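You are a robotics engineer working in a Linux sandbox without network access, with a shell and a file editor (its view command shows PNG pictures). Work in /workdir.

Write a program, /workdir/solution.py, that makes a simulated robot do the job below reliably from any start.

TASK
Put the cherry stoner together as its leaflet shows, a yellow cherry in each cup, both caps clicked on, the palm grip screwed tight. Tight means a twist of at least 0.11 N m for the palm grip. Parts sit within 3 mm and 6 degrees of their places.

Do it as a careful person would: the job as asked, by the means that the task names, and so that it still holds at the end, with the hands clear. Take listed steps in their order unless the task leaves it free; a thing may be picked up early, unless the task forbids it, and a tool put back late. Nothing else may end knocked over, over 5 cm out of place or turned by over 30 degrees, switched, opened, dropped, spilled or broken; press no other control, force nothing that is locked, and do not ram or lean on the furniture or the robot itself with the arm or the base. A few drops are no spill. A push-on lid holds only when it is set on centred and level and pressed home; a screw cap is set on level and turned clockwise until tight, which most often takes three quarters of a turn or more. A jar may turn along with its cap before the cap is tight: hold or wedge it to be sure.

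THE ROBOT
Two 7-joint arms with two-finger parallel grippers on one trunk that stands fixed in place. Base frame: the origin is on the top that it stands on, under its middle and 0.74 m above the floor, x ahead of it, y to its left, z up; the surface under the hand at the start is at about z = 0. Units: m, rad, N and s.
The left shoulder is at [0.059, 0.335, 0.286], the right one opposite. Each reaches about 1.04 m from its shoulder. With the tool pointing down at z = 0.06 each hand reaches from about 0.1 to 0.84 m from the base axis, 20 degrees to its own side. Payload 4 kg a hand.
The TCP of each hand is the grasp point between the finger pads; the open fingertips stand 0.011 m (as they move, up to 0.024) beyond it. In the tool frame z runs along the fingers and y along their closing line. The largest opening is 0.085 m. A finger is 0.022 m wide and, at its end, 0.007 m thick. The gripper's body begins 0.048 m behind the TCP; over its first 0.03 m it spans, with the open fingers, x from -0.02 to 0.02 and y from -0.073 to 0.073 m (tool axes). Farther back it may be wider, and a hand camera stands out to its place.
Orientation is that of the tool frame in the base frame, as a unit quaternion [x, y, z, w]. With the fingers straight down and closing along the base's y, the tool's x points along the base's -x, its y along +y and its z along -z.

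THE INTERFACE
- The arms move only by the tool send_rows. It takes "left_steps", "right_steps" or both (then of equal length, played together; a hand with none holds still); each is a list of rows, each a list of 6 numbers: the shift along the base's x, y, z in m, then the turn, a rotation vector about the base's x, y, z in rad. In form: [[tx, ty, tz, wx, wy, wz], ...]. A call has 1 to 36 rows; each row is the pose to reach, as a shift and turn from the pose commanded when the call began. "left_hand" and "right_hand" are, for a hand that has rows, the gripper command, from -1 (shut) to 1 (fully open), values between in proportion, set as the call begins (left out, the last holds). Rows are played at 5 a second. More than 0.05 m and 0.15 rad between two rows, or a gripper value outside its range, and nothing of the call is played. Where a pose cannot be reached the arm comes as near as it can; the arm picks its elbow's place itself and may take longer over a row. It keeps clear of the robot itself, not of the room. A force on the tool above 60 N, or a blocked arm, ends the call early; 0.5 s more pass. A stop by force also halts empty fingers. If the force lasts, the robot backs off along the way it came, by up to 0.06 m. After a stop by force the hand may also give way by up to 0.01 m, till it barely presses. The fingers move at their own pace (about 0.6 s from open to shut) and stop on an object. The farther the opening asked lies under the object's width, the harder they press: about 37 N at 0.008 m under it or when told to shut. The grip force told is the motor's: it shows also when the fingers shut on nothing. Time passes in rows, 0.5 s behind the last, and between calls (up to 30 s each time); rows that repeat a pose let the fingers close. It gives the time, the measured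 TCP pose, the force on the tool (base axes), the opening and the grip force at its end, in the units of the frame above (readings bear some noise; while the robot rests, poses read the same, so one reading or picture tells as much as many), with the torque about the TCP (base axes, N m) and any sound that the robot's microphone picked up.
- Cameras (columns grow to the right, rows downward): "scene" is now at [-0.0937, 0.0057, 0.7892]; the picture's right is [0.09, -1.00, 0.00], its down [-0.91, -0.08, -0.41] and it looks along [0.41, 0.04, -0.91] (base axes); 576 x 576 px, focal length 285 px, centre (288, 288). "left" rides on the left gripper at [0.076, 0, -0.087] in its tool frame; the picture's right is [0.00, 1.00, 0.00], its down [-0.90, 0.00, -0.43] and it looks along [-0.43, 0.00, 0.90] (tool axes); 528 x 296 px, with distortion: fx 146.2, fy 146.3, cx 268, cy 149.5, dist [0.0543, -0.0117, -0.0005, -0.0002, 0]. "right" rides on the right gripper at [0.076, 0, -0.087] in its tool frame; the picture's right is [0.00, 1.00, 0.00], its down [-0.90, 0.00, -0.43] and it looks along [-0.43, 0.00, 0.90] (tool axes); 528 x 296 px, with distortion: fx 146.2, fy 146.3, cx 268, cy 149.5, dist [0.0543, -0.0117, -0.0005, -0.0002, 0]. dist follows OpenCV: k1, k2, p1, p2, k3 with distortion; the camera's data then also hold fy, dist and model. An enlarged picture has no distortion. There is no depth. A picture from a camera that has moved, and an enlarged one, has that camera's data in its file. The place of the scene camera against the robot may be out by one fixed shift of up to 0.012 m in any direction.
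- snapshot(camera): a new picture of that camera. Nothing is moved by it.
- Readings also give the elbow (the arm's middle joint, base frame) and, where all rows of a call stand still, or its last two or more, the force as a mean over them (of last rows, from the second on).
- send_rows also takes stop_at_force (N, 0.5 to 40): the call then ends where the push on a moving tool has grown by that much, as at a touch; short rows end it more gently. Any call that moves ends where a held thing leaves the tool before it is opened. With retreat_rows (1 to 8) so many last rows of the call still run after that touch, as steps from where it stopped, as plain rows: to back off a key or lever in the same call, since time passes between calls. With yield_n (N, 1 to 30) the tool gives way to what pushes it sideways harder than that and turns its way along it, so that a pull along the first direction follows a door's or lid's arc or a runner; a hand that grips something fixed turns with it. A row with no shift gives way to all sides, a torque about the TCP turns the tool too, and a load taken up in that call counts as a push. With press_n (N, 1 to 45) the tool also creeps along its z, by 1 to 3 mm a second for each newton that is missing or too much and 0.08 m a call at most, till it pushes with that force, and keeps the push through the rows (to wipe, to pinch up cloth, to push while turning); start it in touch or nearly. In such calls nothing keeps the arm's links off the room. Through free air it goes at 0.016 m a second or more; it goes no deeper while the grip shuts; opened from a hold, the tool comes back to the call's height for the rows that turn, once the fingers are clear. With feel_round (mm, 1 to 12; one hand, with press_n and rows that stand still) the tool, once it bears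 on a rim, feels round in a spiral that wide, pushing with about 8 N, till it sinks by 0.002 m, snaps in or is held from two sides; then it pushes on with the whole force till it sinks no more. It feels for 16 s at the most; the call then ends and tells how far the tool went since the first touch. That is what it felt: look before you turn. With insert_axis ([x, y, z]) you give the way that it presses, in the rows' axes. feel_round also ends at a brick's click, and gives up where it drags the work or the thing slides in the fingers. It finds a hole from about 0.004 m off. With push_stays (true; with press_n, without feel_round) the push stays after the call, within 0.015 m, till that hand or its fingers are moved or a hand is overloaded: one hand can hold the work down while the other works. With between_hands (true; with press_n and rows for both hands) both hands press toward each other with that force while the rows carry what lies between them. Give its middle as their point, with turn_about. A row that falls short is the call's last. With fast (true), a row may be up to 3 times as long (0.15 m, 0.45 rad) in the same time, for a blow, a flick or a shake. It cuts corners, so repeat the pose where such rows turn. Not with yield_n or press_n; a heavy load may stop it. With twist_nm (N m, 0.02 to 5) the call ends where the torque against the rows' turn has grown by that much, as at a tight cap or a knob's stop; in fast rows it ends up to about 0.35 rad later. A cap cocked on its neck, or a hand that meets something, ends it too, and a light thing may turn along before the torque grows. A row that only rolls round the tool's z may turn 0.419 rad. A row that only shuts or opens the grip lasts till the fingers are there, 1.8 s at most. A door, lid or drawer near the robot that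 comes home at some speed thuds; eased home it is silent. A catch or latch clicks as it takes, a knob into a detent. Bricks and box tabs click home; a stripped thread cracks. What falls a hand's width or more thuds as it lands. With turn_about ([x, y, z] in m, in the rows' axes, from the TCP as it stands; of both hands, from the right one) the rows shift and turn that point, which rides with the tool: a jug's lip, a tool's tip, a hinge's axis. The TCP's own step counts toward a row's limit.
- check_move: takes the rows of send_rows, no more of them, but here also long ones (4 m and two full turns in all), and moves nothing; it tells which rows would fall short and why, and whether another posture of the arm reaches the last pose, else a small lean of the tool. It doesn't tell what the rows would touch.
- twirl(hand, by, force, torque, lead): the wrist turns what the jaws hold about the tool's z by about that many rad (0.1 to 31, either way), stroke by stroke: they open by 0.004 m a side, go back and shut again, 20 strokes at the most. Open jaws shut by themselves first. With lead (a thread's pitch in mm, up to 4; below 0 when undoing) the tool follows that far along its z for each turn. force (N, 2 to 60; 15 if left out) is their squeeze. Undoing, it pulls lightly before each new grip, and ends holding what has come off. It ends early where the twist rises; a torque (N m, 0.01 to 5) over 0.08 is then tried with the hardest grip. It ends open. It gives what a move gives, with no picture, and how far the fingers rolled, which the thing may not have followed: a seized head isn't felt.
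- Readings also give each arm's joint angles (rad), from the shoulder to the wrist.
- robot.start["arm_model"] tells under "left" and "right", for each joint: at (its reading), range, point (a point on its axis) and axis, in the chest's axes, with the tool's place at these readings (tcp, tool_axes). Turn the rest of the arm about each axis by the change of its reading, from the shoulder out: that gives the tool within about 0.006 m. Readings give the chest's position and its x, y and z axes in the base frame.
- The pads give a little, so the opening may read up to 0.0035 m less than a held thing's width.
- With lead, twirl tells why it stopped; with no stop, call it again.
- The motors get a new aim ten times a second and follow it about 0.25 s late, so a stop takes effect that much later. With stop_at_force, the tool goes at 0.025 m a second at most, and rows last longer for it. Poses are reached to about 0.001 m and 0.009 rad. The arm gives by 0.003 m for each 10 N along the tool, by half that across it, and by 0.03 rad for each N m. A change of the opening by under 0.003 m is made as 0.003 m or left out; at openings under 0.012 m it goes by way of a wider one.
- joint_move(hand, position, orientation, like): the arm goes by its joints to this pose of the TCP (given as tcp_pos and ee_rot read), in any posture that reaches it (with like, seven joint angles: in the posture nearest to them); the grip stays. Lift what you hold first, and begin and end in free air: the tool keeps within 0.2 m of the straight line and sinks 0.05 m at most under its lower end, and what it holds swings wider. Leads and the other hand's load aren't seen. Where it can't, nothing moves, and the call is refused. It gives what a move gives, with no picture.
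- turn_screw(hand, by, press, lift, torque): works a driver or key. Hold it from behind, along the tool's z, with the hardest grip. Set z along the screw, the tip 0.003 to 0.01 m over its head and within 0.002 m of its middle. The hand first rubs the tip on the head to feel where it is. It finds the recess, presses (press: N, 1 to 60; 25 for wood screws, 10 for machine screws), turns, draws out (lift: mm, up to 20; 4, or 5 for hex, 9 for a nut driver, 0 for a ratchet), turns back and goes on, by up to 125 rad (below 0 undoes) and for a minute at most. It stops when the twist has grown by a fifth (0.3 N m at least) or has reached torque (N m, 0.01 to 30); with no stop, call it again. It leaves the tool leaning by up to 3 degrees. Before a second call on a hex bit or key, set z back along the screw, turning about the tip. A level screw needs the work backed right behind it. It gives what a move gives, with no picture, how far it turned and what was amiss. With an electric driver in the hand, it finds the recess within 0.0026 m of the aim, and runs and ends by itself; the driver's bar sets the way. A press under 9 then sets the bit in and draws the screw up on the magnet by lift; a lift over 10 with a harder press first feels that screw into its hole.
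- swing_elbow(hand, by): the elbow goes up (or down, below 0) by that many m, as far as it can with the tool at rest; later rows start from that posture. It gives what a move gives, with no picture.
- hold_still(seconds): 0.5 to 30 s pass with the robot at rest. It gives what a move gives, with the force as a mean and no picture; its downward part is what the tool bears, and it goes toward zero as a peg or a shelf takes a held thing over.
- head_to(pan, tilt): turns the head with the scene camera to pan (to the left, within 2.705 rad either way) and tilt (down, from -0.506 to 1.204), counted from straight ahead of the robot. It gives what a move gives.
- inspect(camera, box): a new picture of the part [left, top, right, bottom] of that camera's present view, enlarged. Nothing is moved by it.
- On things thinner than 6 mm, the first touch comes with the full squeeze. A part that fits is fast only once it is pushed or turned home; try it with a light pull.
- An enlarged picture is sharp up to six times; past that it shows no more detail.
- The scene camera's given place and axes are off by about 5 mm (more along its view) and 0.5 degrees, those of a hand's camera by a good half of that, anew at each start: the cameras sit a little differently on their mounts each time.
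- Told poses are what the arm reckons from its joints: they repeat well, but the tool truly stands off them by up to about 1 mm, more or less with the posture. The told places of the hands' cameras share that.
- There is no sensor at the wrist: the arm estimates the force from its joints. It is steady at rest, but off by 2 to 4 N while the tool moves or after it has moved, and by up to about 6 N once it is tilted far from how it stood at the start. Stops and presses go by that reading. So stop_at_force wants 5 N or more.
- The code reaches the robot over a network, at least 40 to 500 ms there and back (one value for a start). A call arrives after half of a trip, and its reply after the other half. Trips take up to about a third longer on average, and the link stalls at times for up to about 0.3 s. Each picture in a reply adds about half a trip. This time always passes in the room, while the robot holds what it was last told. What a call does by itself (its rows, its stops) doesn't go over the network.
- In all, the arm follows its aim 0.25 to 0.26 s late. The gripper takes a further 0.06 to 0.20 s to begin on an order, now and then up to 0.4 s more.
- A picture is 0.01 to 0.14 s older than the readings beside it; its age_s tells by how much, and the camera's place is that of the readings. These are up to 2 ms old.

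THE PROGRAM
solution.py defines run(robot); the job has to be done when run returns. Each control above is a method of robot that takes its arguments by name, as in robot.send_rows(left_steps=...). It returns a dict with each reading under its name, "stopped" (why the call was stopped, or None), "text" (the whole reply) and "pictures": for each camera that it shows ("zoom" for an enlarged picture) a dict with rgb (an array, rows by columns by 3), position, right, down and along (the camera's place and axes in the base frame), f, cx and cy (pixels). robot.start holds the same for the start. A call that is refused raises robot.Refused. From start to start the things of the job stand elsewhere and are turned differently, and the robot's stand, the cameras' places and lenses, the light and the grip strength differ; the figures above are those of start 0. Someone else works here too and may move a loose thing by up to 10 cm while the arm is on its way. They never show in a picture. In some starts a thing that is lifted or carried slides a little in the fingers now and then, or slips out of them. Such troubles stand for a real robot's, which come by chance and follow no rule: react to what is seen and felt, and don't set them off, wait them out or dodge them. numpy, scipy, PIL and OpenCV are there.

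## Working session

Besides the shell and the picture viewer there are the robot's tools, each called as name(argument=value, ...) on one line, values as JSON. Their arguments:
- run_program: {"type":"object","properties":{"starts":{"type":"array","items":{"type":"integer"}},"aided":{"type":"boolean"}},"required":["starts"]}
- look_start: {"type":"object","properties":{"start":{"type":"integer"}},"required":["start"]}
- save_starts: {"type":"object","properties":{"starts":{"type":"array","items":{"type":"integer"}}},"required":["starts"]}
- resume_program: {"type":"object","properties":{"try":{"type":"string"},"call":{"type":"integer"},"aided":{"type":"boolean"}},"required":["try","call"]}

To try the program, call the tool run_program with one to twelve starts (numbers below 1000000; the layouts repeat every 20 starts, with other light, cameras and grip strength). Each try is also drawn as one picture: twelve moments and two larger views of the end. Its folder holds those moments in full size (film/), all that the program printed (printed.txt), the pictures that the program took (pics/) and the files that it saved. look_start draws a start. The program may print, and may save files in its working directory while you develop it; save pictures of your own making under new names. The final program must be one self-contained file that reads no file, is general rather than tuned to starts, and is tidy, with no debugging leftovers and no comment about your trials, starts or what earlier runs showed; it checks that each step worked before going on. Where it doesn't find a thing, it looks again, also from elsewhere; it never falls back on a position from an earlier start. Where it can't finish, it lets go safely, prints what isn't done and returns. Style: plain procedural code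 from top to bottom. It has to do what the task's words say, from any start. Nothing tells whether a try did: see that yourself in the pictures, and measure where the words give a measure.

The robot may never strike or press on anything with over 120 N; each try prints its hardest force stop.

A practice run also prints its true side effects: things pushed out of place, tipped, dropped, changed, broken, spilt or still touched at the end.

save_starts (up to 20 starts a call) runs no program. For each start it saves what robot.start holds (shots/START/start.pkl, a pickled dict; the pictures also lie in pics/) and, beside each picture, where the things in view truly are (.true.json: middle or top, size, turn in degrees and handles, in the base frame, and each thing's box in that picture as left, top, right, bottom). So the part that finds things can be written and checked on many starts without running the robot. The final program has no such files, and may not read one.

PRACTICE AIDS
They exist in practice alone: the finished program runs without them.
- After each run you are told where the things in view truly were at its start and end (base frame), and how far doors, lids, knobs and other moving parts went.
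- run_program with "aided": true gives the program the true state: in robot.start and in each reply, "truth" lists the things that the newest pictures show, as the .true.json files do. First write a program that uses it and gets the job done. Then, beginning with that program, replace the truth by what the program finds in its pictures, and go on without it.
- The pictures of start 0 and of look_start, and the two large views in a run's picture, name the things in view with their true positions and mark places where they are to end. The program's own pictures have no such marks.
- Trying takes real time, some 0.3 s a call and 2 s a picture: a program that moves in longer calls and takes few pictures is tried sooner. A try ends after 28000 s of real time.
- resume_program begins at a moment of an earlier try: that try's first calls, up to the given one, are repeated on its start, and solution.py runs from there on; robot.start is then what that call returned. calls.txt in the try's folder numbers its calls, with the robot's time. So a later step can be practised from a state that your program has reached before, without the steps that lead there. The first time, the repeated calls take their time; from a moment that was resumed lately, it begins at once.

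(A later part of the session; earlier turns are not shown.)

```bash
cd /workdir && ls && wc -l src/*.py && cat build.sh && cat src/10_head.py src/20_arm.py
```

```text
__pycache__
build.sh
crop.py
dev
lay.py
mont.py
pics
pk.py
runs
shots
solution.py
src
start0
   87 src/10_head.py
  171 src/20_arm.py
   64 src/25_shapes.py
  100 src/27_parts.py
  188 src/30_pictures.py
  316 src/40_finding.py
  298 src/50_planning.py
  176 src/60_looking.py
  323 src/70_handling.py
  130 src/80_job.py
 1853 total
#!/bin/sh
# usage: build.sh final | build.sh dev [TRUTH=0/1] [KEEP=0/1] [RESUME=path] [EXTRA=file]
cd /workdir
cat src/*.py > solution.py
if [ "$1" != final ]; then
  shift; TRUTH=0; KEEP=1; RESUME=; EXTRA=; STOP=1
  for a in "$@"; do eval "$a"; done
  printf '\nTRUTH_SHOTS = %s; KEEP = %s; RESUME = "%s"; STOP = %s\n' $TRUTH $KEEP "$RESUME" $STOP >> solution.py
  cat dev/hooks.py >> solution.py
  [ -n "$EXTRA" ] && cat $EXTRA >> solution.py
fi
python3 -m py_compile solution.py && wc -l solution.py
"""Puts the cherry stoner together: tray, cup plate, cherries, springs, punch bar, caps, palm grip.

Lengths are in metres and poses are 4x4 matrices in the robot's base frame. A part's own frame has
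its origin in the middle of its underside, z up and, for a long part, x along it.
"""
import copy
import itertools
from contextlib import suppress
from types import SimpleNamespace

import cv2
import numpy as np
from scipy import ndimage
from scipy.optimize import least_squares
from scipy.spatial import ConvexHull
from scipy.spatial.transform import Rotation

HANDS = ("left", "right")
SIDE = {"left": 1, "right": -1}
OTHER = {"left": "right", "right": "left"}
UP = np.array([0.0, 0.0, 1.0])

# The arms: shoulder of the left one, link lengths, joint limits, and the hand camera's mount.
SHOULDER = np.array([0.06, 0.33, 0.286])
UPPER_ARM, FOREARM, WRIST_TO_TCP = 0.421, 0.3144, 0.3095
JOINT_LIMITS = np.array([3.054, 2.199, 3.054, 2.531, 3.054, 2.042, 3.054])
CAMERA_IN_TOOL = np.array([[0.0, -0.9021, -0.4315, 0.076],
                           [1.0, 0.0, 0.0, 0.0],
                           [0.0, -0.4315, 0.9021, -0.087],
                           [0.0, 0.0, 0.0, 1.0]])

# What the program knows at any moment.
S = SimpleNamespace()


class Setback(Exception):
    """A step did not work out; the caller may try it again."""


# ---------------------------------------------------------------- poses

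def shift(x=0.0, y=0.0, z=0.0):
    pose = np.eye(4)
    pose[:3, 3] = x, y, z
    return pose


def turn(x=0.0, y=0.0, z=0.0):
    """The pose that turns by a rotation vector."""
    pose = np.eye(4)
    pose[:3, :3] = cv2.Rodrigues(np.array([x, y, z], float))[0]
    return pose


def flat_pose(x, y, z=0.0, yaw=0.0):
    return shift(x, y, z) @ turn(z=yaw)


def tool_pose(place, yaw=0.0, lean=0.0):
    """Fingers down; at yaw 0 the camera faces the robot, and a positive lean raises it."""
    return shift(*place) @ turn(z=yaw) @ turn(y=np.pi + lean)


def inverse(pose):
    return np.linalg.inv(pose)


def apply(pose, points):
    return np.asarray(points, float) @ pose[:3, :3].T + pose[:3, 3]


def rotation_between(first, second):
    return Rotation.from_matrix(second[:3, :3] @ first[:3, :3].T).as_rotvec()


def distance(first, second):
    return np.linalg.norm(first[:3, 3] - second[:3, 3])


def yaw_of(pose):
    return np.arctan2(pose[1, 0], pose[0, 0])


def unit(vectors):
    return vectors / np.maximum(np.linalg.norm(vectors, axis=-1, keepdims=True), 1e-12)


# ---------------------------------------------------------------- kinematics

def zyz_angles(frames):
    return (np.arctan2(frames[..., 1, 2], frames[..., 0, 2]),
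            np.arccos(np.clip(frames[..., 2, 2], -1, 1)),
            np.arctan2(frames[..., 2, 1], -frames[..., 2, 0]))


def postures(hand, poses, swivel=0.35):
    """Approximate joint angles for tool poses, with the elbow swung outward from straight up."""
    mirror = np.diag([1.0, SIDE[hand], 1.0, 1.0])
    poses = mirror @ np.asarray(poses) @ mirror
    span = poses[..., :3, 3] - WRIST_TO_TCP * poses[..., :3, 2] - SHOULDER
    length = np.linalg.norm(span, axis=-1, keepdims=True)
    along = span / length
    outward = unit(np.cross(UP, along))
    height = np.cos(swivel) * np.cross(along, outward) + np.sin(swivel) * outward
    cosine = np.clip((UPPER_ARM**2 + length**2 - FOREARM**2) / (2 * UPPER_ARM * length), -1, 1)
    upper = cosine * along + np.sqrt(1 - cosine**2) * height
    fore = unit(span - UPPER_ARM * upper)
    hinge = np.cross(height, along)
    q1, q2, q3 = zyz_angles(np.stack([np.cross(hinge, upper), hinge, upper], -1))
    q4 = np.arccos(np.clip((upper * fore).sum(-1), -1, 1))
    wrist = np.stack([np.cross(hinge, fore), hinge, fore], -2) @ poses[..., :3, :3]
    q5, q6, q7 = zyz_angles(wrist)
    return np.stack([-q1, q2, q3, q4, q5, q6, (q7 + 2 * np.pi) % (2 * np.pi) - np.pi], -1)


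def strain(hand, poses):
    """How awkward tool poses are for an arm: 0 when easy, infinite when out of reach."""
    angles = postures(hand, poses)
    room = JOINT_LIMITS - np.abs(angles)
    room[..., [0, 2]] = 1.0
    room[..., 3] = np.minimum(room[..., 3] + 0.02, angles[..., 3] - 0.45)
    room[..., 6] -= 0.25
    cost = (np.clip(1 - room / 0.45, 0, None)**2).sum(-1)
    return np.where(room.min(-1) > 0.04, cost, np.inf)


def shoulder_place(hand):
    return SHOULDER[:2] * [1, SIDE[hand]]


def glide(hand, first, second, fine=1):
    """Poses a row apart from one pose to the next.

    The tool rolls the way that the wrist has room for, and a long move bends round the shoulder.
    """
    axis = np.cross(first[:3, 2], second[:3, 2])
    swing = unit(axis) * np.arctan2(np.linalg.norm(axis), first[:3, 2] @ second[:3, 2])
    roll = yaw_of(inverse(turn(*swing) @ first) @ second)
    far = distance(first, second) > 0.15
    if abs(roll) > 0.8 or far:
        here = distance(first, tool(hand)) < 0.005 and np.linalg.norm(rotation_between(first, tool(hand))) < 0.05
        begin = joints(hand)[6] if here else postures(hand, first)[6]
        wanted = SIDE[hand] * (postures(hand, second)[6] - begin)
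        roll += 2 * np.pi * np.round((wanted - roll) / (2 * np.pi))
    line = np.linspace(first[:3, 3], second[:3, 3], 21)
    if far:
        spokes = line[:, :2] - shoulder_place(hand)
        radii = np.linalg.norm(spokes, axis=1, keepdims=True)
        line[:, :2] += unit(spokes) * np.clip(min(radii[0, 0], radii[-1, 0], 0.44) - radii, 0, None)
    length = 20 * np.linalg.norm(np.diff(line, axis=0), axis=1).max()
    count = fine * int(np.ceil(max(length / 0.047, np.hypot(roll, np.linalg.norm(swing)) / 0.14, 1)))
    poses = []
    for part in np.arange(1, count + 1) / count:
        pose = turn(*swing * part) @ first @ turn(z=roll * part)
        pose[:3, 3] = [np.interp(20 * part, range(21), line[:, axis]) for axis in range(3)]
        poses.append(pose)
    return poses


def trace(hand, stops):
    return [pose for pair in zip(stops, stops[1:]) for pose in glide(hand, *pair)]


# ---------------------------------------------------------------- moving

def command(name, **arguments):
    try:
        reply = getattr(S.robot, name)(**arguments)
    except S.robot.Refused as refusal:
        raise Setback(f"the robot refused a call ({refusal})") from refusal
    if "left_tcp_pos" in reply:
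        S.reading = reply
        S.sounds += str(reply.get("heard"))
    return reply


def tool(hand):
    place, spin = S.reading_offset[hand]
    pose = shift(*place + S.reading[hand + "_tcp_pos"])
    pose[:3, :3] = (Rotation.from_rotvec(spin) * Rotation.from_quat(S.reading[hand + "_ee_rot"])).as_matrix()
    return pose


def joints(hand):
    return np.array(S.reading[hand + "_joint angles"])


def opening(hand):
    return S.reading[hand + "_finger_gap"]


def tip_depth(gap):
    """How far the fingertips stand beyond the TCP."""
    return 0.024 - 0.013 * ((gap - 0.01) / 0.075)**2


def rows_for(hand, poses):
    aim = S.aim[hand]
    return [np.r_[pose[:3, 3] - aim[:3, 3], rotation_between(aim, pose)].tolist() for pose in poses]


def forget_aim(hand):
    """The commanded pose is not told; after a stop it is taken from the readings again."""
    S.aim[hand], S.aim_count[hand] = tool(hand), 1


def settle_aim(hand, pose):
    """Averages the readings of free moves into the commanded pose."""
    if distance(pose, tool(hand)) > 0.002:
        forget_aim(hand)
        return
    S.aim_count[hand] += 1
    share = 1 / S.aim_count[hand]
    aim = turn(*share * rotation_between(pose, tool(hand))) @ pose
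    aim[:3, 3] = pose[:3, 3] + share * (tool(hand)[:3, 3] - pose[:3, 3])
    S.aim[hand] = aim


def play(paths, gap=None, **options):
    """Plays a list of poses for each given hand; tells whether all of them arrived."""
    count = max(len(poses) for poses in paths.values())
    paths = {hand: poses + poses[-1:] * (count - len(poses)) for hand, poses in paths.items()}
    for begin in range(0, count, 36):
        arguments = {hand + "_steps": rows_for(hand, poses[begin:begin + 36]) for hand, poses in paths.items()}
        if gap is not None:
            arguments.update({hand + "_hand": float(np.clip(gap / 0.0425 - 1, -1, 1)) for hand in paths})
        reply = command("send_rows", **arguments, **options)
        short = any("out of reach" in key for key in reply)
        for hand, poses in paths.items():
            if short or reply["stopped"] or "press_n" in options:
                forget_aim(hand)
            else:
                settle_aim(hand, poses[begin:begin + 36][-1])
        if short or reply["stopped"]:
            return False
    return True


def move(hand, *stops, **options):
    return play({hand: trace(hand, [S.aim[hand], *stops])}, **options)


def set_gap(hand, gap):
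    play({hand: [S.aim[hand]]}, gap=gap)


def jump(hand, pose):
    """Goes by the joints to a pose high above the table, into the arm's usual posture."""
    try:
        command("joint_move", hand=hand, position=pose[:3, 3].tolist(),
                orientation=Rotation.from_matrix(pose[:3, :3]).as_quat().tolist(),
                like=postures(hand, pose).tolist())
    except Setback:
        return False
    forget_aim(hand)
    return distance(pose, tool(hand)) < 0.005
```

```bash
cd /workdir && cat src/25_shapes.py src/27_parts.py
```

```text
# ---------------------------------------------------------------- shapes

def block(x, y, z):
    """The corners of a box, from its spans in mm."""
    return np.array(list(itertools.product(x, y, z))) / 1000


def ring(radius, z, x=0.0, count=24):
    angles = np.arange(count) * 2 * np.pi / count
    return np.column_stack([x + radius * np.cos(angles), radius * np.sin(angles), np.full(count, z)]) / 1000


def rod(radius, z, x=0.0):
    return np.vstack([ring(radius, height, x) for height in z])


def ball(radius):
    return np.vstack([ring(radius * np.sin(angle), radius * (1 - np.cos(angle)))
                      for angle in np.linspace(0, np.pi, 13)])


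def limb(first, second, radius):
    """A rod between two points of the base frame."""
    along = unit(second - first)
    across = unit(np.cross(along, [0.9, 0.3, 0.1]))
    circle = ring(1000 * radius, 0, count=12) @ [across, np.cross(along, across), along]
    return np.vstack([first + circle, second + circle])


def skin(pieces, spacing):
    """Points spread over the surfaces of convex pieces."""
    points = []
    for piece in pieces:
        for corners in piece[ConvexHull(piece).simplices]:
            count = int(np.linalg.norm(corners - np.roll(corners, 1, 0), axis=1).max() / spacing) + 1
            i, j = np.tril_indices(count + 1)
            points.append(np.column_stack([count - i, i - j, j]) / count @ corners)
    points = np.vstack(points)
    return points[np.unique((points / (0.7 * spacing)).round(), axis=0, return_index=True)[1]]


def gripper_blocks(gap):
    """The gripper and the wrist, in the tool frame."""
    half, tip = 500 * gap, 1000 * tip_depth(gap)
    fingers = [block((-wide, wide), (side * half, side * (half + thick)), (back, tip - front))
               for wide, thick, front, back in ((11, 7, 0, tip - 38), (11, 13.5, 6.5, tip - 40),
                                                (14, 22, 35, tip - 46), (18, 35, 43, -50))
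               for side in (-1, 1)]
    return fingers + [block((-20, 20), (-75, 75), (-103, -48)), block((-47, 47), (-47, 47), (-350, -103)),
                      block((-56, -30), (-16, 16), (-125, -84)), block((55, 100), (-22, 22), (-125, -84)),
                      block((0, 88), (-46, 46), (-220, -125))]


TRUNK = [rod(50, (0, 95)), block((-35, 75), (-26, 26), (93, 119)), block((-45, 22), (-24, 24), (119, 500))]
TRUNK += [rod(50, (0, 340)) + [SHOULDER[0], side * SHOULDER[1], 0] for side in (-1, 1)]


def arm_pieces(hand):
    """An arm as it stands now, without its gripper."""
    elbow = np.array(S.reading[hand + "_elbow"])
    wrist = apply(tool(hand), [0, 0, -WRIST_TO_TCP])
    return [limb(SHOULDER * [1, SIDE[hand], 1], elbow, 0.075), limb(elbow, wrist, 0.06)]


# ---------------------------------------------------------------- the things on the table

PARTS = {"tray": 1, "plate": 1, "bar": 1, "palm grip": 1, "cap": 2, "cherry": 6, "spring": 2}
LONG = ("tray", "plate", "bar")
FASTENED = ("cap", "palm grip")
POSTS = (-116, 116)
CUPS = (-80, -48, -16, 16, 48, 80)
PUNCHES = [rod(2.5, (0, 30), x) for x in CUPS]
GRIP_HEAD = np.vstack([ring(11, 15), rod(20, (20, 28.5)), ring(16, 31), ring(8, 34)])
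CAP_FACES = [rod(8.4, (0.5, 19))]

# Each kind of thing as convex pieces.
SOLIDS = {
    "base": [block((-135, 135), (-45, 45), (0, 17))]
    + [rod(radius, span, x) for x in POSTS for radius, span in ((9.5, (17, 44)), (4, (44, 136)))]
    + [block((end * 55, end * 101), (-28, 28), (17, 23)) for end in (-1, 1)],
    "tray": [block((-97, 97), (-24, 24), (0, 24))],
    "plate": [block((-130, 130), (-19, 19), (0, 10))],
    "cherry": [ball(12)],
    "spring": [rod(7, (0, 56))],
    "bar": [block((-130, 130), (-12, 12), (30, 42)), rod(3, (42, 54))] + PUNCHES,
    "cap": [rod(9, (0, 20))],
    "palm grip": [GRIP_HEAD, rod(11, (0, 15))],
    "cherry holder": [block((-75, 75), (-50, 50), (0, 13))],
    "spring holder": [block((-50, 50), (-25, 25), (0, 12))] + [rod(4, (12, 32), x) for x in (-20, 20)],
    "bar holder": [block((-110, 110), (-22, 22), (0, 4))]
    + [block((end * 94, end * 108), (-22, 22), (4, 46)) for end in (-1, 1)],
    "hidden bar holder": [block((-150, 150), (-22, 22), (0, 4))]
    + [block((end * 55, end * 150), (-22, 22), (4, 46)) for end in (-1, 1)],
    "leaflet": [np.vstack([block((-210, 210), (4, -188), (0,)), block((-210, 210), (-92,), (265,))])],
}
SKINS = {kind: skin(pieces, 0.014 if kind == "leaflet" else 0.005) for kind, pieces in SOLIDS.items()}


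def sight(kind, look, least, faces, holes=(), rest=np.eye(4), turns=0, floors=(0.0,), pinch=None):
    """How a kind of thing shows in one of its resting poses, and how it is taken from there.

    The outlines of its faces and holes are matched against the look of its material, and count from the
    least merit on. It is sought through so many half turns, on floors of the given heights. The pinch
    gives, in mm, the width, the height at which it is held, how far the tips reach below that, and the
    places along it where it may be held, best first.
    """
    return SimpleNamespace(kind=kind, look=look, least=least, faces=faces, holes=list(holes), rest=rest,
                           turns=turns, floors=floors, pinch=pinch, upright=rest[2, 2] > 0.9)


RAISED = (0.0, 0.011)
ALONG = (0, 8, -8, 16, -16, 26, -26, 48, -48, 75, -75)
SIGHTS = [
    sight("base", "grey", 1.25, [block((-135, 135), (-45, 45), (14.5,))], turns=1),
    sight("leaflet", "white", 0.8, [block((-210, 210), (-4, 4), (0,))], turns=1),
    sight("cherry holder", "beech", 0.85, [block((-75, 75), (-50, 50), (13,))], turns=1),
    sight("spring holder", "beech", 0.8, [block((-50, 50), (-25, 25), (12,))], turns=1),
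    sight("bar holder", "beech", 0.5, [block((-108, 108), (-22, 22), (4,))] + SOLIDS["bar holder"][1:], turns=1),
    sight("tray", "red", 0.9, SOLIDS["tray"], turns=1, floors=(0.0, 0.017), pinch=(48, 14, 8, ALONG)),
    sight("plate", "white", 1.1, [block((-130, 130), (-19, 19), (10,))],
          [ring(7.7, 10, x) for x in CUPS] + [ring(4.5, 10, x) for x in POSTS], turns=1, pinch=(38, 6, 4, ALONG)),
    sight("bar", "grey", 1.0, [block((-130, 130), (-12, 12), (42,))], [ring(4.7, 42, x) for x in POSTS],
          turns=1, floors=(0.01,), pinch=(24, 36, 8, ALONG)),
    sight("bar", "grey", 0.8, [block((-130, 130), (12,), (30, 42))] + PUNCHES,
          rest=shift(0, 0.036, 0.012) @ turn(x=np.pi / 2), turns=2, floors=(0.0, 0.01), pinch=(12, 12, 7, (32, -32))),
    sight("palm grip", "black", 1.1, SOLIDS["palm grip"], floors=RAISED, pinch=(40, 23, 7, (0,))),
    sight("palm grip", "black", 1.1, SOLIDS["palm grip"], rest=shift(-0.019, 0, 0.01) @ turn(y=1.1), turns=2,
          floors=RAISED, pinch=(40, 21, 8, (2,))),
    sight("palm grip", "black", 1.1, SOLIDS["palm grip"], rest=shift(z=0.034) @ turn(y=np.pi), floors=RAISED,
          pinch=(40, 11, 7, (0,))),
    sight("cap", "red", 1.05, CAP_FACES, floors=RAISED, pinch=(18, 13, 7, (0, 5, -5))),
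    sight("cap", "red", 1.05, CAP_FACES, rest=shift(-0.01, 0, 0.009) @ turn(y=np.pi / 2), turns=2, floors=RAISED,
          pinch=(18, 9, 6, (4.5,))),
    sight("cap", "red", 1.05, CAP_FACES, rest=shift(z=0.02) @ turn(y=np.pi), floors=RAISED, pinch=(18, 13, 6, (3, -3))),
    sight("cherry", "fruit", 0.6, SOLIDS["cherry"], floors=RAISED, pinch=(24, 12, 6, (0, 5, -5))),
    sight("spring", "wire", 0.9, SOLIDS["spring"], floors=RAISED, pinch=(14, 45, 12, (0, 5, -5))),
    sight("spring", "wire", 0.95, SOLIDS["spring"], rest=shift(-0.028, 0, 0.007) @ turn(y=np.pi / 2), turns=1,
          floors=RAISED, pinch=(14, 7, 5, (15,))),
]
UPRIGHT = {seen.kind: seen for seen in SIGHTS if seen.upright}
LYING = {seen.kind: seen for seen in SIGHTS if abs(seen.rest[2, 2]) < 0.9}

# A lying part with no room beside it is pinched from any side, or by its ends.
CRAMPED = {kind: SimpleNamespace(**{**vars(LYING[kind]), **changes}) for kind, changes in (
    ("cap", dict(turns=0, pinch=(20, 9, 6, (0, 6, -6)))),
    ("palm grip", dict(turns=0, pinch=(39, 19, 8, (0, 6, -6)))),
    ("spring", dict(rest=turn(z=np.pi / 2) @ LYING["spring"].rest, pinch=(56, 7, 5, (0, 6, -6)))))}


def step(kind, x, z, entry, rest=0, force=8):
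    """A part's seat on the base (mm), and how it gets there.

    The entry is how far above the seat it first meets what guides it. It is brought down to the rest
    height above the seat, or until it pushes with the force.
    """
    return SimpleNamespace(kind=kind, seat=shift(x / 1000, 0, z / 1000), entry=entry / 1000, rest=rest / 1000,
                           force=force)


STEPS = ([step("tray", 0, 17, 6), step("plate", 0, 44, 92)] + [step("cherry", x, 51, 12, 1, 6) for x in CUPS]
         + [step("spring", x, 54, 82) for x in POSTS] + [step("bar", 0, 80, 26)]
         + [step("cap", x, 123, 13, -10, 20) for x in POSTS] + [step("palm grip", 0, 122, 12, 3, 6)])
```

```bash
cd /workdir && cat src/30_pictures.py src/40_finding.py
```

```text
# ---------------------------------------------------------------- pictures

PIXELS_A_METRE = 2000


def camera_frame(data):
    pose = shift(*data["position"])
    pose[:3, :3] = Rotation.from_matrix(np.column_stack([data["right"], data["down"], data["along"]])).as_matrix()
    return pose


def camera_pose(picture):
    return picture.told @ S.mount[picture.camera]


def project(picture, points):
    local = apply(inverse(camera_pose(picture)), points)
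    return local[..., :2] / np.maximum(local[..., 2:], 0.005) * picture.f + picture.centre


def paint(picture, pieces, grow=0):
    """Marks the pixels that these convex pieces cover."""
    mask = np.zeros(picture.rgb.shape[:2], np.uint8)
    for piece in pieces:
        if apply(inverse(camera_pose(picture)), piece)[:, 2].min() > 0.005:
            cv2.fillConvexPoly(mask, cv2.convexHull(project(picture, piece).round().astype(np.int32)), 1)
    return cv2.dilate(mask, np.ones((2 * grow + 1, 2 * grow + 1), np.uint8)) > 0


def develop(picture, robot_pieces):
    """Adds where the robot is not in the way, and brightness and tints as against the wooden top."""
    picture.clear = ~paint(picture, robot_pieces, 4)
    red, green, blue = cv2.split(np.log(cv2.GaussianBlur(picture.rgb.astype(np.float32), (0, 0), 0.8) + 12))
    tints = np.dstack([green, red - green, green - blue])
    wood = picture.clear & (np.abs(tints - [4.9, 0.27, 0.6]) < [0.8, 0.17, 0.3]).all(-1)
    if wood.mean() > 0.05:
        S.wood[picture.camera] = np.median(tints[wood][::7], axis=0)
    picture.wood = S.wood[picture.camera]
    picture.tints = (tints - picture.wood).astype(np.float32)
    picture.look = None
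    return picture


def enlarge(camera, box, depth=np.inf):
    """An enlarged picture; what lies of the robot beyond the depth is mere background."""
    data = command("inspect", camera=camera, box=[int(edge) for edge in box])["pictures"]["zoom"]
    picture = SimpleNamespace(camera=camera, rgb=np.asarray(data["rgb"]), told=camera_frame(data), f=data["f"],
                              centre=np.array([data["cx"], data["cy"]]) - 0.5,
                              tool=tool(camera) if camera in HANDS else None)
    pieces = list(TRUNK)
    for hand in HANDS:
        pieces += arm_pieces(hand) + [apply(tool(hand), piece) for piece in gripper_blocks(opening(hand))]
    view = inverse(picture.told)
    return develop(picture, [piece for piece in pieces if apply(view, piece)[:, 2].min() < depth])


def photograph(camera, points):
    """A list with one enlarged picture that takes in these points, or none if they are out of view."""
    lens = S.lens[camera]
    told = camera_frame(lens) if camera == "scene" else tool(camera) @ CAMERA_IN_TOOL
    local = apply(inverse(told @ S.mount[camera]), points)
    rays = np.clip(local[:, :2] / np.maximum(local[:, 2:], 0.01), -1.6, 1.6)
    square = (rays**2).sum(1, keepdims=True)
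    k1, k2 = lens.get("dist", (0, 0))[:2]
    pixels = rays * (1 + k1 * square + k2 * square**2) * lens["f"] + [lens["cx"], lens["cy"]]
    size = np.array(np.shape(lens["rgb"])[1::-1])
    low, high = np.clip(pixels.min(0), 0, size), np.clip(pixels.max(0) + 1, 0, size)
    if (high - low).min() < 8:
        return []
    span = size * min(1, max(*(high - low) / size, lens["f"] / (PIXELS_A_METRE * max(local[:, 2].mean(), 0.1))))
    low = np.clip((low + high - span) / 2, 0, size - span)
    return [enlarge(camera, [*low, *low + span], local[:, 2].max())]


def without(pictures, things):
    """The pictures with these things blanked out."""
    pieces = [apply(thing.pose, piece) for thing in things for piece in SOLIDS[thing.kind]]
    pictures = [copy.copy(picture) for picture in pictures]
    for picture in pictures:
        picture.clear = picture.clear & ~paint(picture, pieces, 3)
    return pictures


def grid(low, high, step):
    """A patch of the table: rows run along x, columns along y."""
    low = np.asarray(low[:2], float)
    return SimpleNamespace(low=low, step=step, shape=tuple(((high[:2] - low) / step).astype(int) + 1))


def from_above(picture, image, area, height):
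    """What an image holds where the points of a level patch appear in it; 0 outside of it."""
    view = inverse(camera_pose(picture))[:3] @ np.array(
        [[0, area.step, area.low[0]], [area.step, 0, area.low[1]], [0, 0, height], [0, 0, 1]])
    lens = np.array([[picture.f, 0, picture.centre[0]], [0, picture.f, picture.centre[1]], [0, 0, 1]])
    return cv2.warpPerspective(image.astype(np.float32), lens @ view, area.shape[::-1],
                               flags=cv2.INTER_LINEAR | cv2.WARP_INVERSE_MAP)


def ramp(values, zero, one):
    return np.clip((values - zero) / (one - zero), 0, 1)


# ---------------------------------------------------------------- calibration

def align_readings(hand, views):
    """Takes out the steady offset between a tool's readings and the told places of its camera."""
    slopes, gaps = [], []
    for picture in (view[0] for view in views if view[0].camera == hand):
        pose = picture.told @ inverse(CAMERA_IN_TOOL)
        slopes.append(np.hstack([np.eye(3), pose[:3, :2]]))
        gaps.append(np.column_stack([pose[:3, 3] - picture.tool[:3, 3], rotation_between(picture.tool, pose)]))
    S.reading_offset[hand] = np.linalg.lstsq(np.vstack(slopes), np.vstack(gaps), rcond=None)[0][:3].T
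    forget_aim(hand)


def grain_map(pictures, area):
    """The table's grain as seen from one place, and where it is bare wood."""
    grain, bare = np.zeros(area.shape, np.float32), np.zeros(area.shape, bool)
    for picture in pictures:
        wood = picture.clear & (np.abs(picture.tints) < [0.8, 0.1, 0.2]).all(-1)
        light = from_above(picture, picture.tints @ [2, 0, -1], area, 0)
        detail = cv2.GaussianBlur(light, (0, 0), 0.9) - cv2.GaussianBlur(light, (0, 0), 2.6)
        good = (from_above(picture, wood, area, 0) > 0.99) & (np.abs(detail) < 0.09)
        good = cv2.erode(good.astype(np.uint8), np.ones((9, 9), np.uint8)) > 0
        grain[good] = detail[good]
        bare |= good
    return grain, cv2.blur(bare.astype(np.float32), (36, 36)) > 0.93


def match_grain(first, second, area, reach):
    """Pairs of table points that show the same grain in two maps, with a weight matrix for each."""
    half = 18
    both = first[1] & second[1]
    edge = half + reach
    pairs = []
    for i, j in itertools.product(*(range(edge, size - edge, 28) for size in area.shape)):
        if not both[i, j]:
            continue
        score = cv2.matchTemplate(second[0][i - edge:i + edge, j - edge:j + edge],
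                                  first[0][i - half:i + half, j - half:j + half], cv2.TM_CCOEFF_NORMED)
        k, m = np.unravel_index(score.argmax(), score.shape)
        if score[k, m] < 0.55 or not (0 < k < 2 * reach and 0 < m < 2 * reach):
            continue
        top = score[k - 1:k + 2, m - 1:m + 2].astype(float)
        skew = (top[0, 2] + top[2, 0] - top[0, 0] - top[2, 2]) / 4
        sharpness = np.array([[top[:, 1] @ [-1, 2, -1], skew], [skew, top[1] @ [-1, 2, -1]]])
        if np.linalg.eigvalsh(sharpness)[0] > 0.001:
            peak = np.linalg.solve(sharpness, [top[2, 1] - top[0, 1], top[1, 2] - top[1, 0]]) / 2
            spots = np.array([[i, j], [i + k - reach, j + m - reach] + peak]) * area.step + area.low
            pairs.append((*spots, np.linalg.cholesky(np.linalg.inv(np.linalg.inv(sharpness) / 20 + np.eye(2)))))
    return [np.array(column) for column in zip(*pairs)]


def calibrate(views, area):
    """Corrects how the three cameras sit, so that all views agree on the grain of the table."""
    cameras = list(S.mount)
    spread = np.array([[0.012] * 3 + [0.01] * 3 if camera == "scene" else [0.003] * 3 + [0.005] * 3
                       for camera in cameras]).ravel()

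    def mounts(values):
        return {camera: shift(*six[:3]) @ turn(*six[3:]) for camera, six in zip(cameras, values.reshape(-1, 6))}

    def rays(view, spots):
        return apply(inverse(camera_pose(view[0])), np.column_stack([spots, np.zeros(len(spots))]))

    def landing(view, directions, mount):
        pose = view[0].told @ mount[view[0].camera]
        directions = directions @ pose[:3, :3].T
        return pose[:2, 3] - directions[:, :2] * pose[2, 3] / directions[:, 2:]

    def misfit(values, links):
        mount = mounts(values)
        gaps = [np.einsum("ni,nij->nj", landing(a, rays_a, mount) - landing(b, rays_b, mount), weights).ravel()
                for a, rays_a, b, rays_b, weights in links]
        return np.concatenate([1000 * gap for gap in gaps] + [values / spread])

    values = np.zeros(len(spread))
    for reach in (30, 6, 3):
        maps = [grain_map(view, area) for view in views]
        links = []
        for (a, map_a), (b, map_b) in itertools.combinations(zip(views, maps), 2):
            pairs = match_grain(map_a, map_b, area, reach)
            if pairs:
                links.append((a, rays(a, pairs[0]), b, rays(b, pairs[1]), pairs[2]))
        values = least_squares(misfit, values, args=(links,), loss="soft_l1", f_scale=0.3, x_scale=0.001, max_nfev=30).x
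        S.mount = mounts(values)


# ---------------------------------------------------------------- finding things

def likeness(picture, look):
    """How much each pixel looks like a material, from 0 to 1."""
    if look != picture.look:
        light, red, yellow = cv2.split(picture.tints)
        colour = 1 + (red + 0.5 * yellow) / float(picture.wood[1] + 0.5 * picture.wood[2])
        grey = ramp(colour, 0.85, 0.3)
        hue = red - 0.45 * yellow
        scarlet = ramp(hue, 0.3, 0.9)
        if look == "red":
            image = scarlet
        elif look == "grey":
            image = grey * ramp(light, -1.2, -0.7)
        elif look == "white":
            image = grey * ramp(light, -0.4, 0.25)
        elif look == "black":
            image = np.maximum(ramp(light, -0.45, -1.2) * (1 - scarlet), grey * ramp(light, 0.2, -0.6))
        elif look == "fruit":
            image = ramp(light + 2.9 * red + 0.8 * yellow, 0.15, 0.65) * (1 - scarlet)
        elif look == "wire":
            green = np.ascontiguousarray(picture.rgb[..., 1])
            fine = np.abs(np.log((green + 12.0) / (cv2.medianBlur(green, 9) + 12.0)))
            image = ramp(cv2.blur(np.minimum(fine, 0.3), (5, 5)), 0.04, 0.13) * ramp(cv2.blur(colour, (5, 5)), 1.1, 0.8)
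            image = cv2.morphologyEx(image, cv2.MORPH_OPEN, np.ones((5, 5), np.uint8))
        elif look == "wood":
            image = ramp(red, -0.12, -0.06)
        elif look == "beech":
            overexposed = picture.rgb[..., 0] > 240
            hue = hue + overexposed * np.maximum(-red, 0)
            image = ramp(cv2.blur(hue, (3, 3)), -0.02, 0.06) * ramp(hue, 0.2, 0.12) * (1 - grey)
        else:
            image = np.maximum(ramp(np.abs(hue), 0.15, 0.25), ramp(colour, 1.3, 1.5))
            image = np.maximum(image, ramp(light, -0.9, -1.2))
        picture.look, picture.likeness = look, image.astype(np.float32)
    return picture.likeness


def agreed(pictures, look, area, height):
    """The likeness over a level patch, averaged over the pictures that see it."""
    total = sum(from_above(picture, likeness(picture, look) * picture.clear, area, height) for picture in pictures)
    return total / (0.2 + sum(from_above(picture, picture.clear, area, height) for picture in pictures))


def template(faces, step):
    """A filter that answers to these faces, seen from above, standing out from their surroundings."""
    half = int(np.linalg.norm(np.vstack(faces)[:, :2], axis=1).max() / step) + 6
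    mask = np.zeros((2 * half + 1, 2 * half + 1), np.uint8)
    for face in faces:
        corners = (16 * (face[:, 1::-1] / step + half)).round().astype(np.int32)
        cv2.fillConvexPoly(mask, cv2.convexHull(corners), 1, shift=4)
    gaps = cv2.distanceTransform(1 - mask, cv2.DIST_L2, 3)
    margin = (gaps > 1.5) & (gaps < 4.5)
    return (mask / mask.sum() - 1.4 * margin / margin.sum()).astype(np.float32)


def propose(seen, pictures, area, floors):
    """Likely poses of a thing within a patch of the table, each with its score."""
    levels = {}
    for face in seen.faces:
        face = apply(seen.rest, face)
        for offset in (-0.02, 0, 0.02) if np.ptp(face[:, 2]) > 0.05 else (0,):
            levels.setdefault(round(face[:, 2].mean() + offset, 3), []).append(face)
    steps = int(seen.turns * max(8, np.abs(seen.faces[0]).max() / 0.0025))
    best, choice = np.zeros(area.shape, np.float32), np.zeros(area.shape + (2,))
    for floor in floors or seen.floors:
        maps = {height: agreed(pictures, seen.look, area, floor + height) for height in levels}
        for yaw in np.linspace(0, seen.turns * np.pi, max(steps, 1), endpoint=False):
            score = np.mean([cv2.filter2D(maps[height], -1,
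                                          template([apply(turn(z=yaw), face) for face in faces], area.step))
                             for height, faces in levels.items()], axis=0)
            choice[score > best] = floor, yaw
            best = np.maximum(best, score)
    return [(best[i, j], flat_pose(*area.low + area.step * np.array([i, j]), *choice[i, j]) @ seen.rest)
            for i, j in np.argwhere((best == ndimage.maximum_filter(best, 9)) & (best > 0.08))]


def rim(picture, piece, spacing):
    """Points along the outline that a convex piece shows in a picture, and the way outward at each."""
    eye = camera_pose(picture)
    order = cv2.convexHull(project(picture, piece).astype(np.float32), returnPoints=False)[:, 0]
    corners = piece[np.r_[order, order[0]]]
    sides = np.diff(corners, axis=0)
    lengths = np.linalg.norm(np.cross(sides, unit(corners[1:] - eye[:3, 3])), axis=1) + 1e-9
    ends = np.cumsum(lengths)
    steps = np.arange(spacing / 2, ends[-1], spacing)
    side = np.searchsorted(ends, steps)
    points = corners[side + 1] - sides[side] * ((ends[side] - steps) / lengths[side])[:, None]
    normals = unit(np.cross(sides[side], points - eye[:3, 3]))
    return points, normals * np.sign((normals * (points - piece.mean(0))).sum(1, keepdims=True))


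def sample(picture, image, points):
    pixels = np.clip(project(picture, points), -1e4, 1e4).astype(np.float32)
    return cv2.remap(image, pixels, None, cv2.INTER_LINEAR)


def marked(picture, mask, points):
    return sample(picture, mask.view(np.uint8), points[None])[0] > 0


def edges(picture, seen, pose, frame, spread, reach):
    """Looks across a thing's expected outline for the true one, as far as its pose leaves room for.

    Gives a row for each point of the outline: how it moves outward with shifts and turns about the
    frame, how far out the edge lies, the edge's strength, and its distance from the camera.
    """
    eye = camera_pose(picture)
    rims = []
    for index, piece in enumerate(seen.faces + seen.holes):
        piece = apply(pose, piece)
        if apply(inverse(eye), piece)[:, 2].min() > 0.005:
            points, normals = rim(picture, piece, 0.002)
            rims.append(np.hstack([points, normals if index < len(seen.faces) else -normals]))
    rims = np.vstack(rims + [np.zeros((1, 6))])
    rims = rims[marked(picture, picture.clear, rims[:, :3])]
    if len(seen.faces) > 1 and len(rims):
        whole = paint(picture, [apply(pose, face) for face in seen.faces])
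        rims = rims[~marked(picture, whole, rims[:, :3] + 0.002 * rims[:, 3:])]
    if len(rims) < 4:
        return np.zeros((0, 9))
    points, normals = rims[:, :3], rims[:, 3:]
    slopes = np.hstack([normals @ frame[:3, :3], np.cross(points - frame[:3, 3], normals) @ frame[:3, :3]])
    ranges = np.linalg.norm(points - eye[:3, 3], axis=1, keepdims=True)
    reach = np.minimum(reach, 0.0018 + 2 * np.linalg.norm(slopes * spread, axis=1, keepdims=True))
    offsets = np.linspace(-1, 1, 25) * reach
    stride = np.maximum(1.2 * ranges / picture.f, reach / 12)
    inner, outer = (points[:, None] + normals[:, None] * (offsets + way * stride)[..., None] for way in (-1, 1))
    strength = np.linalg.norm(sample(picture, picture.tints, inner) - sample(picture, picture.tints, outer), axis=2)
    strength = 0.3 * np.tanh(strength / 0.3)
    image = likeness(picture, seen.look)
    strength += np.maximum(sample(picture, image, inner) - sample(picture, image, outer), -0.1)
    strength *= np.exp(-0.5 * (offsets / reach)**2) * (sample(picture, picture.clear.view(np.uint8), outer) > 0)
    top = strength.max(1, keepdims=True)
    peak = np.take_along_axis(offsets, strength.argmax(1)[:, None], 1)
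    weights = np.maximum(strength - 0.6 * top, 1e-9) * (np.abs(offsets - peak) < reach / 3)
    return np.column_stack([slopes, (weights * offsets).sum(1) / weights.sum(1), np.maximum(top, 0), ranges])


def fit(seen, pose, pictures, frame, spread, reaches=(0.006, 0.004, 0.003, 0.002, 0.002)):
    """Shifts and turns a pose about a frame until the thing's outline lies on the edges in the pictures.

    The spread tells how far it may be off along and about each axis of the frame. Also tells how
    well the outline then matches, from 0 to 1.
    """
    prior = np.diag(np.r_[np.maximum(spread, 1e-6), 0.0005]**-2)
    values = np.zeros(7)
    start = inverse(frame) @ pose
    for reach in reaches:
        found = [edges(picture, seen, pose, frame, spread, reach) for picture in pictures]
        rows = np.vstack(found + [np.zeros((0, 9))])
        slopes, (offsets, strengths, ranges) = np.column_stack([rows[:, :6], np.ones(len(rows))]), rows[:, 6:].T
        wanted = offsets + slopes[:, :6] @ values[:6]
        trust = ramp(strengths, 0.05, 0.4) / (5 * (0.0003 + 0.0007 * ranges)**2)
        for _ in range(4):
            weights = trust / (1 + ((wanted - slopes @ values) / (reach / 4))**2)
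            values = np.linalg.solve(slopes.T * weights @ slopes + prior, slopes.T * weights @ wanted)
        pose = frame @ shift(*values[:3]) @ turn(*values[3:6]) @ start
    if not len(rows):
        return pose, 0.0
    hits = (np.abs(wanted - slopes @ values) < 0.001) * ramp(strengths, 0.15, 0.5)
    eyes = np.repeat([picture.told[:3, 3] for picture in pictures], [len(part) for part in found], axis=0)
    views = np.unique(eyes.round(2), axis=0, return_inverse=True)[1].ravel()
    shares = np.bincount(views, hits) / (np.bincount(views) + 8)
    return pose, (np.sort(shares)[-3:].mean() + hits.sum() / (len(hits) + 8)) / 2


def boxes_round(pieces):
    """The middles and half sizes of the boxes round these pieces."""
    lows, highs = np.array([(piece.min(0), piece.max(0)) for piece in pieces]).transpose(1, 0, 2)
    return (lows + highs) / 2, (highs - lows) / 2


def least_gap(boxes, points):
    """How near the points come to the boxes; below 0 inside."""
    excess = np.abs(points.T[:, None] - boxes[0].T[..., None]) - boxes[1].T[..., None]
    deepest = excess.max(0).min()
    return deepest if deepest < 0 else np.sqrt((np.maximum(excess, 0)**2).sum(0).min())


def resting_as(seen, pose):
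    """A thing on the table; its step is set once it is mounted, and it is fast once it needs no more work."""
    return SimpleNamespace(kind=seen.kind, seen=seen, pose=pose, step=None, fast=False, moves=0)


def middle(thing):
    return apply(thing.pose, SOLIDS[thing.kind][0].mean(0))


def resting_frame(thing):
    """A frame in the middle of a thing that is level when the thing rests as in its sight."""
    frame = thing.pose @ inverse(thing.seen.rest)
    frame[:3, 3] = middle(thing)
    return frame


def taken(points, things):
    """Whether any of these points lies within one of the things, or among the clutter."""
    return (any(least_gap(boxes_round(SOLIDS[thing.kind]), apply(inverse(thing.pose), points)) < 0
                for thing in things)
            or np.any(np.linalg.norm(S.clutter - points.mean(0)[:2], axis=1) < 0.012))


def core(kind, pose):
    """Points well inside a thing."""
    piece = apply(pose, SOLIDS[kind][0])
    return np.vstack([piece.mean(0), 0.4 * piece.mean(0) + 0.6 * piece])


def displacement(kind, first, second):
    """How far apart two poses of a thing are, at its farthest corner."""
    corners = SOLIDS[kind][0]
    return np.linalg.norm(apply(first, corners) - apply(second, corners), axis=1).max()


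def floor_under(place, known):
    """The height of the flat top that lies under a point."""
    tops = [apply(thing.pose, SOLIDS[thing.kind][0])[:, 2].max() for thing in known
            if thing.kind in ("base", "plate", "cherry holder", "spring holder", "bar holder")
            and least_gap(boxes_round(SOLIDS[thing.kind][:1]), apply(inverse(thing.pose), [place]) * [1, 1, 0]) < 0.001]
    return max([top for top in tops if top < place[2]], default=0.0)


def pin_down(seen, pose, pictures, known):
    """A thing with its pose refined from a rough one, and with how well it matches the pictures.

    It is taken to rest level on what lies under it, unless a part matches clearly better otherwise.
    """
    thing = resting_as(seen, pose)
    pictures = [picture for picture in pictures
                if marked(picture, picture.clear, apply(pose, SKINS[seen.kind][::5])).any()]
    spin = (seen.turns > 0) * (0.3 if seen.kind in FASTENED else 0.1)
    tilts = [0.03 * (seen.kind == "plate" or seen is LYING["bar"]), 0.03 * (seen.kind in LONG)]
    thing.pose, thing.match = fit(seen, pose, pictures, resting_frame(thing), [0.005] * 3 + tilts + [spin])
    upright = thing.pose @ inverse(seen.rest)
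    floor = floor_under(middle(thing), known)
    level = flat_pose(*upright[:2, 3], floor, yaw_of(upright)) @ seen.rest
    aloft = seen.kind in PARTS and displacement(seen.kind, level, thing.pose) > 0.007
    sink = 0.002 * (seen.kind == "cherry" and floor > 0)
    level, match = fit(seen, level, pictures, shift(*middle(thing)), [0.005, 0.005, sink, 0, 0, spin],
                       (0.004, 0.002, 0.002))
    if not aloft or match > thing.match - 0.08:
        thing.pose, thing.match = level, match
    return thing


def bore_evidence(pose, pictures):
    """How well a cap's pose agrees with the dark bore showing at its open end, and not at the other."""
    evidence, weight = 0.0, 0.3
    for picture, (z, sign) in itertools.product(pictures, ((0, 1), (19, -1))):
        points = apply(pose, np.vstack([ring(1.5, z, count=8), ring(7, z, count=8)]))
        facing = sign * unit(points[0] - picture.told[:3, 3]) @ pose[:3, 2]
        if facing > 0.3 and marked(picture, picture.clear, points).all():
            redness = sample(picture, picture.tints, points[None])[0] @ [1, 1, 0]
            evidence += facing * sign * (ramp(redness[8:].mean() - redness[:8].mean(), 0.1, 0.5) - 0.5)
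            weight += facing
    return evidence / weight


def pitched(seen, pose, pitch):
    """A resting pose with one end raised."""
    frame = pose @ inverse(seen.rest)
    frame[2, 3] = max(frame[2, 3], 0.11 * abs(pitch))
    return frame @ turn(y=pitch) @ seen.rest


def guesses(kind, count, pictures, area, known, floors):
    """The likeliest ways in which a kind of thing rests, as score, sight and pose.

    A long part is also tried with either end raised. A stubby part is sought as a blob, and then
    tried in all of its resting poses.
    """
    def likeliest(seen):
        proposals = sorted(propose(seen, pictures, area, floors), key=lambda proposal: -proposal[0])
        return itertools.islice((pair for pair in proposals if not taken(core(kind, pair[1]), known)), count)

    sights = [seen for seen in SIGHTS if seen.kind == kind]
    if kind not in FASTENED:
        return [(score, seen, pitched(seen, pose, pitch))
                for seen in sights for rank, (score, pose) in enumerate(likeliest(seen))
                for pitch in ((0, -0.12, 0.12) if kind in LONG and rank < 2 else (0,))]
    blob = sight(kind, sights[0].look, 0, [ball(sights[0].pinch[0] / 2 - 1)], floors=RAISED)
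    return [(score, seen, pose @ turn(z=yaw) @ seen.rest) for score, pose in likeliest(blob)
            for seen in sights for yaw in np.arange(8 if seen.turns else 1) * np.pi / 4]


def search(kind, count, pictures, area, known, floors=None, leeway=0.0):
    """Up to so many things of a kind that the pictures show within a patch, besides the known ones."""
    candidates = []
    for score, seen, pose in guesses(kind, count + 4, pictures, area, known, floors):
        thing = pin_down(seen, pose, pictures, known)
        if kind in FASTENED and thing.match > 0.5:
            thing = pin_down(seen, thing.pose, pictures, known)
        thing.merit = thing.match + score + (0.5 * bore_evidence(thing.pose, pictures) if kind == "cap" else 0)
        candidates.append(thing)
    found = []
    for thing in sorted(candidates, key=lambda thing: -thing.merit):
        if thing.merit > thing.seen.least - leeway and not taken(core(kind, thing.pose), known + found):
            found.append(thing)
    return found[:count]


def find_wall(pictures, area):
    """How far ahead the wooden top ends."""
    rows = np.flatnonzero((agreed(pictures, "wood", area, 0) > 0.5).sum(1) * area.step > 0.2)
    return area.low[0] + area.step * (rows[-1] if len(rows) else area.shape[0])


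def find_clutter(pictures, area, known):
    """Spots where something else stands that is tall and not of wood."""
    pictures = without(pictures, known)
    solid = np.min([agreed(pictures, "gaudy", area, height) for height in (0.02, 0.045, 0.07)], axis=0)
    solid = ndimage.binary_dilation(ndimage.binary_erosion(solid > 0.7, iterations=4), iterations=9)
    return np.argwhere(solid[::5, ::5]) * 5 * area.step + area.low
```

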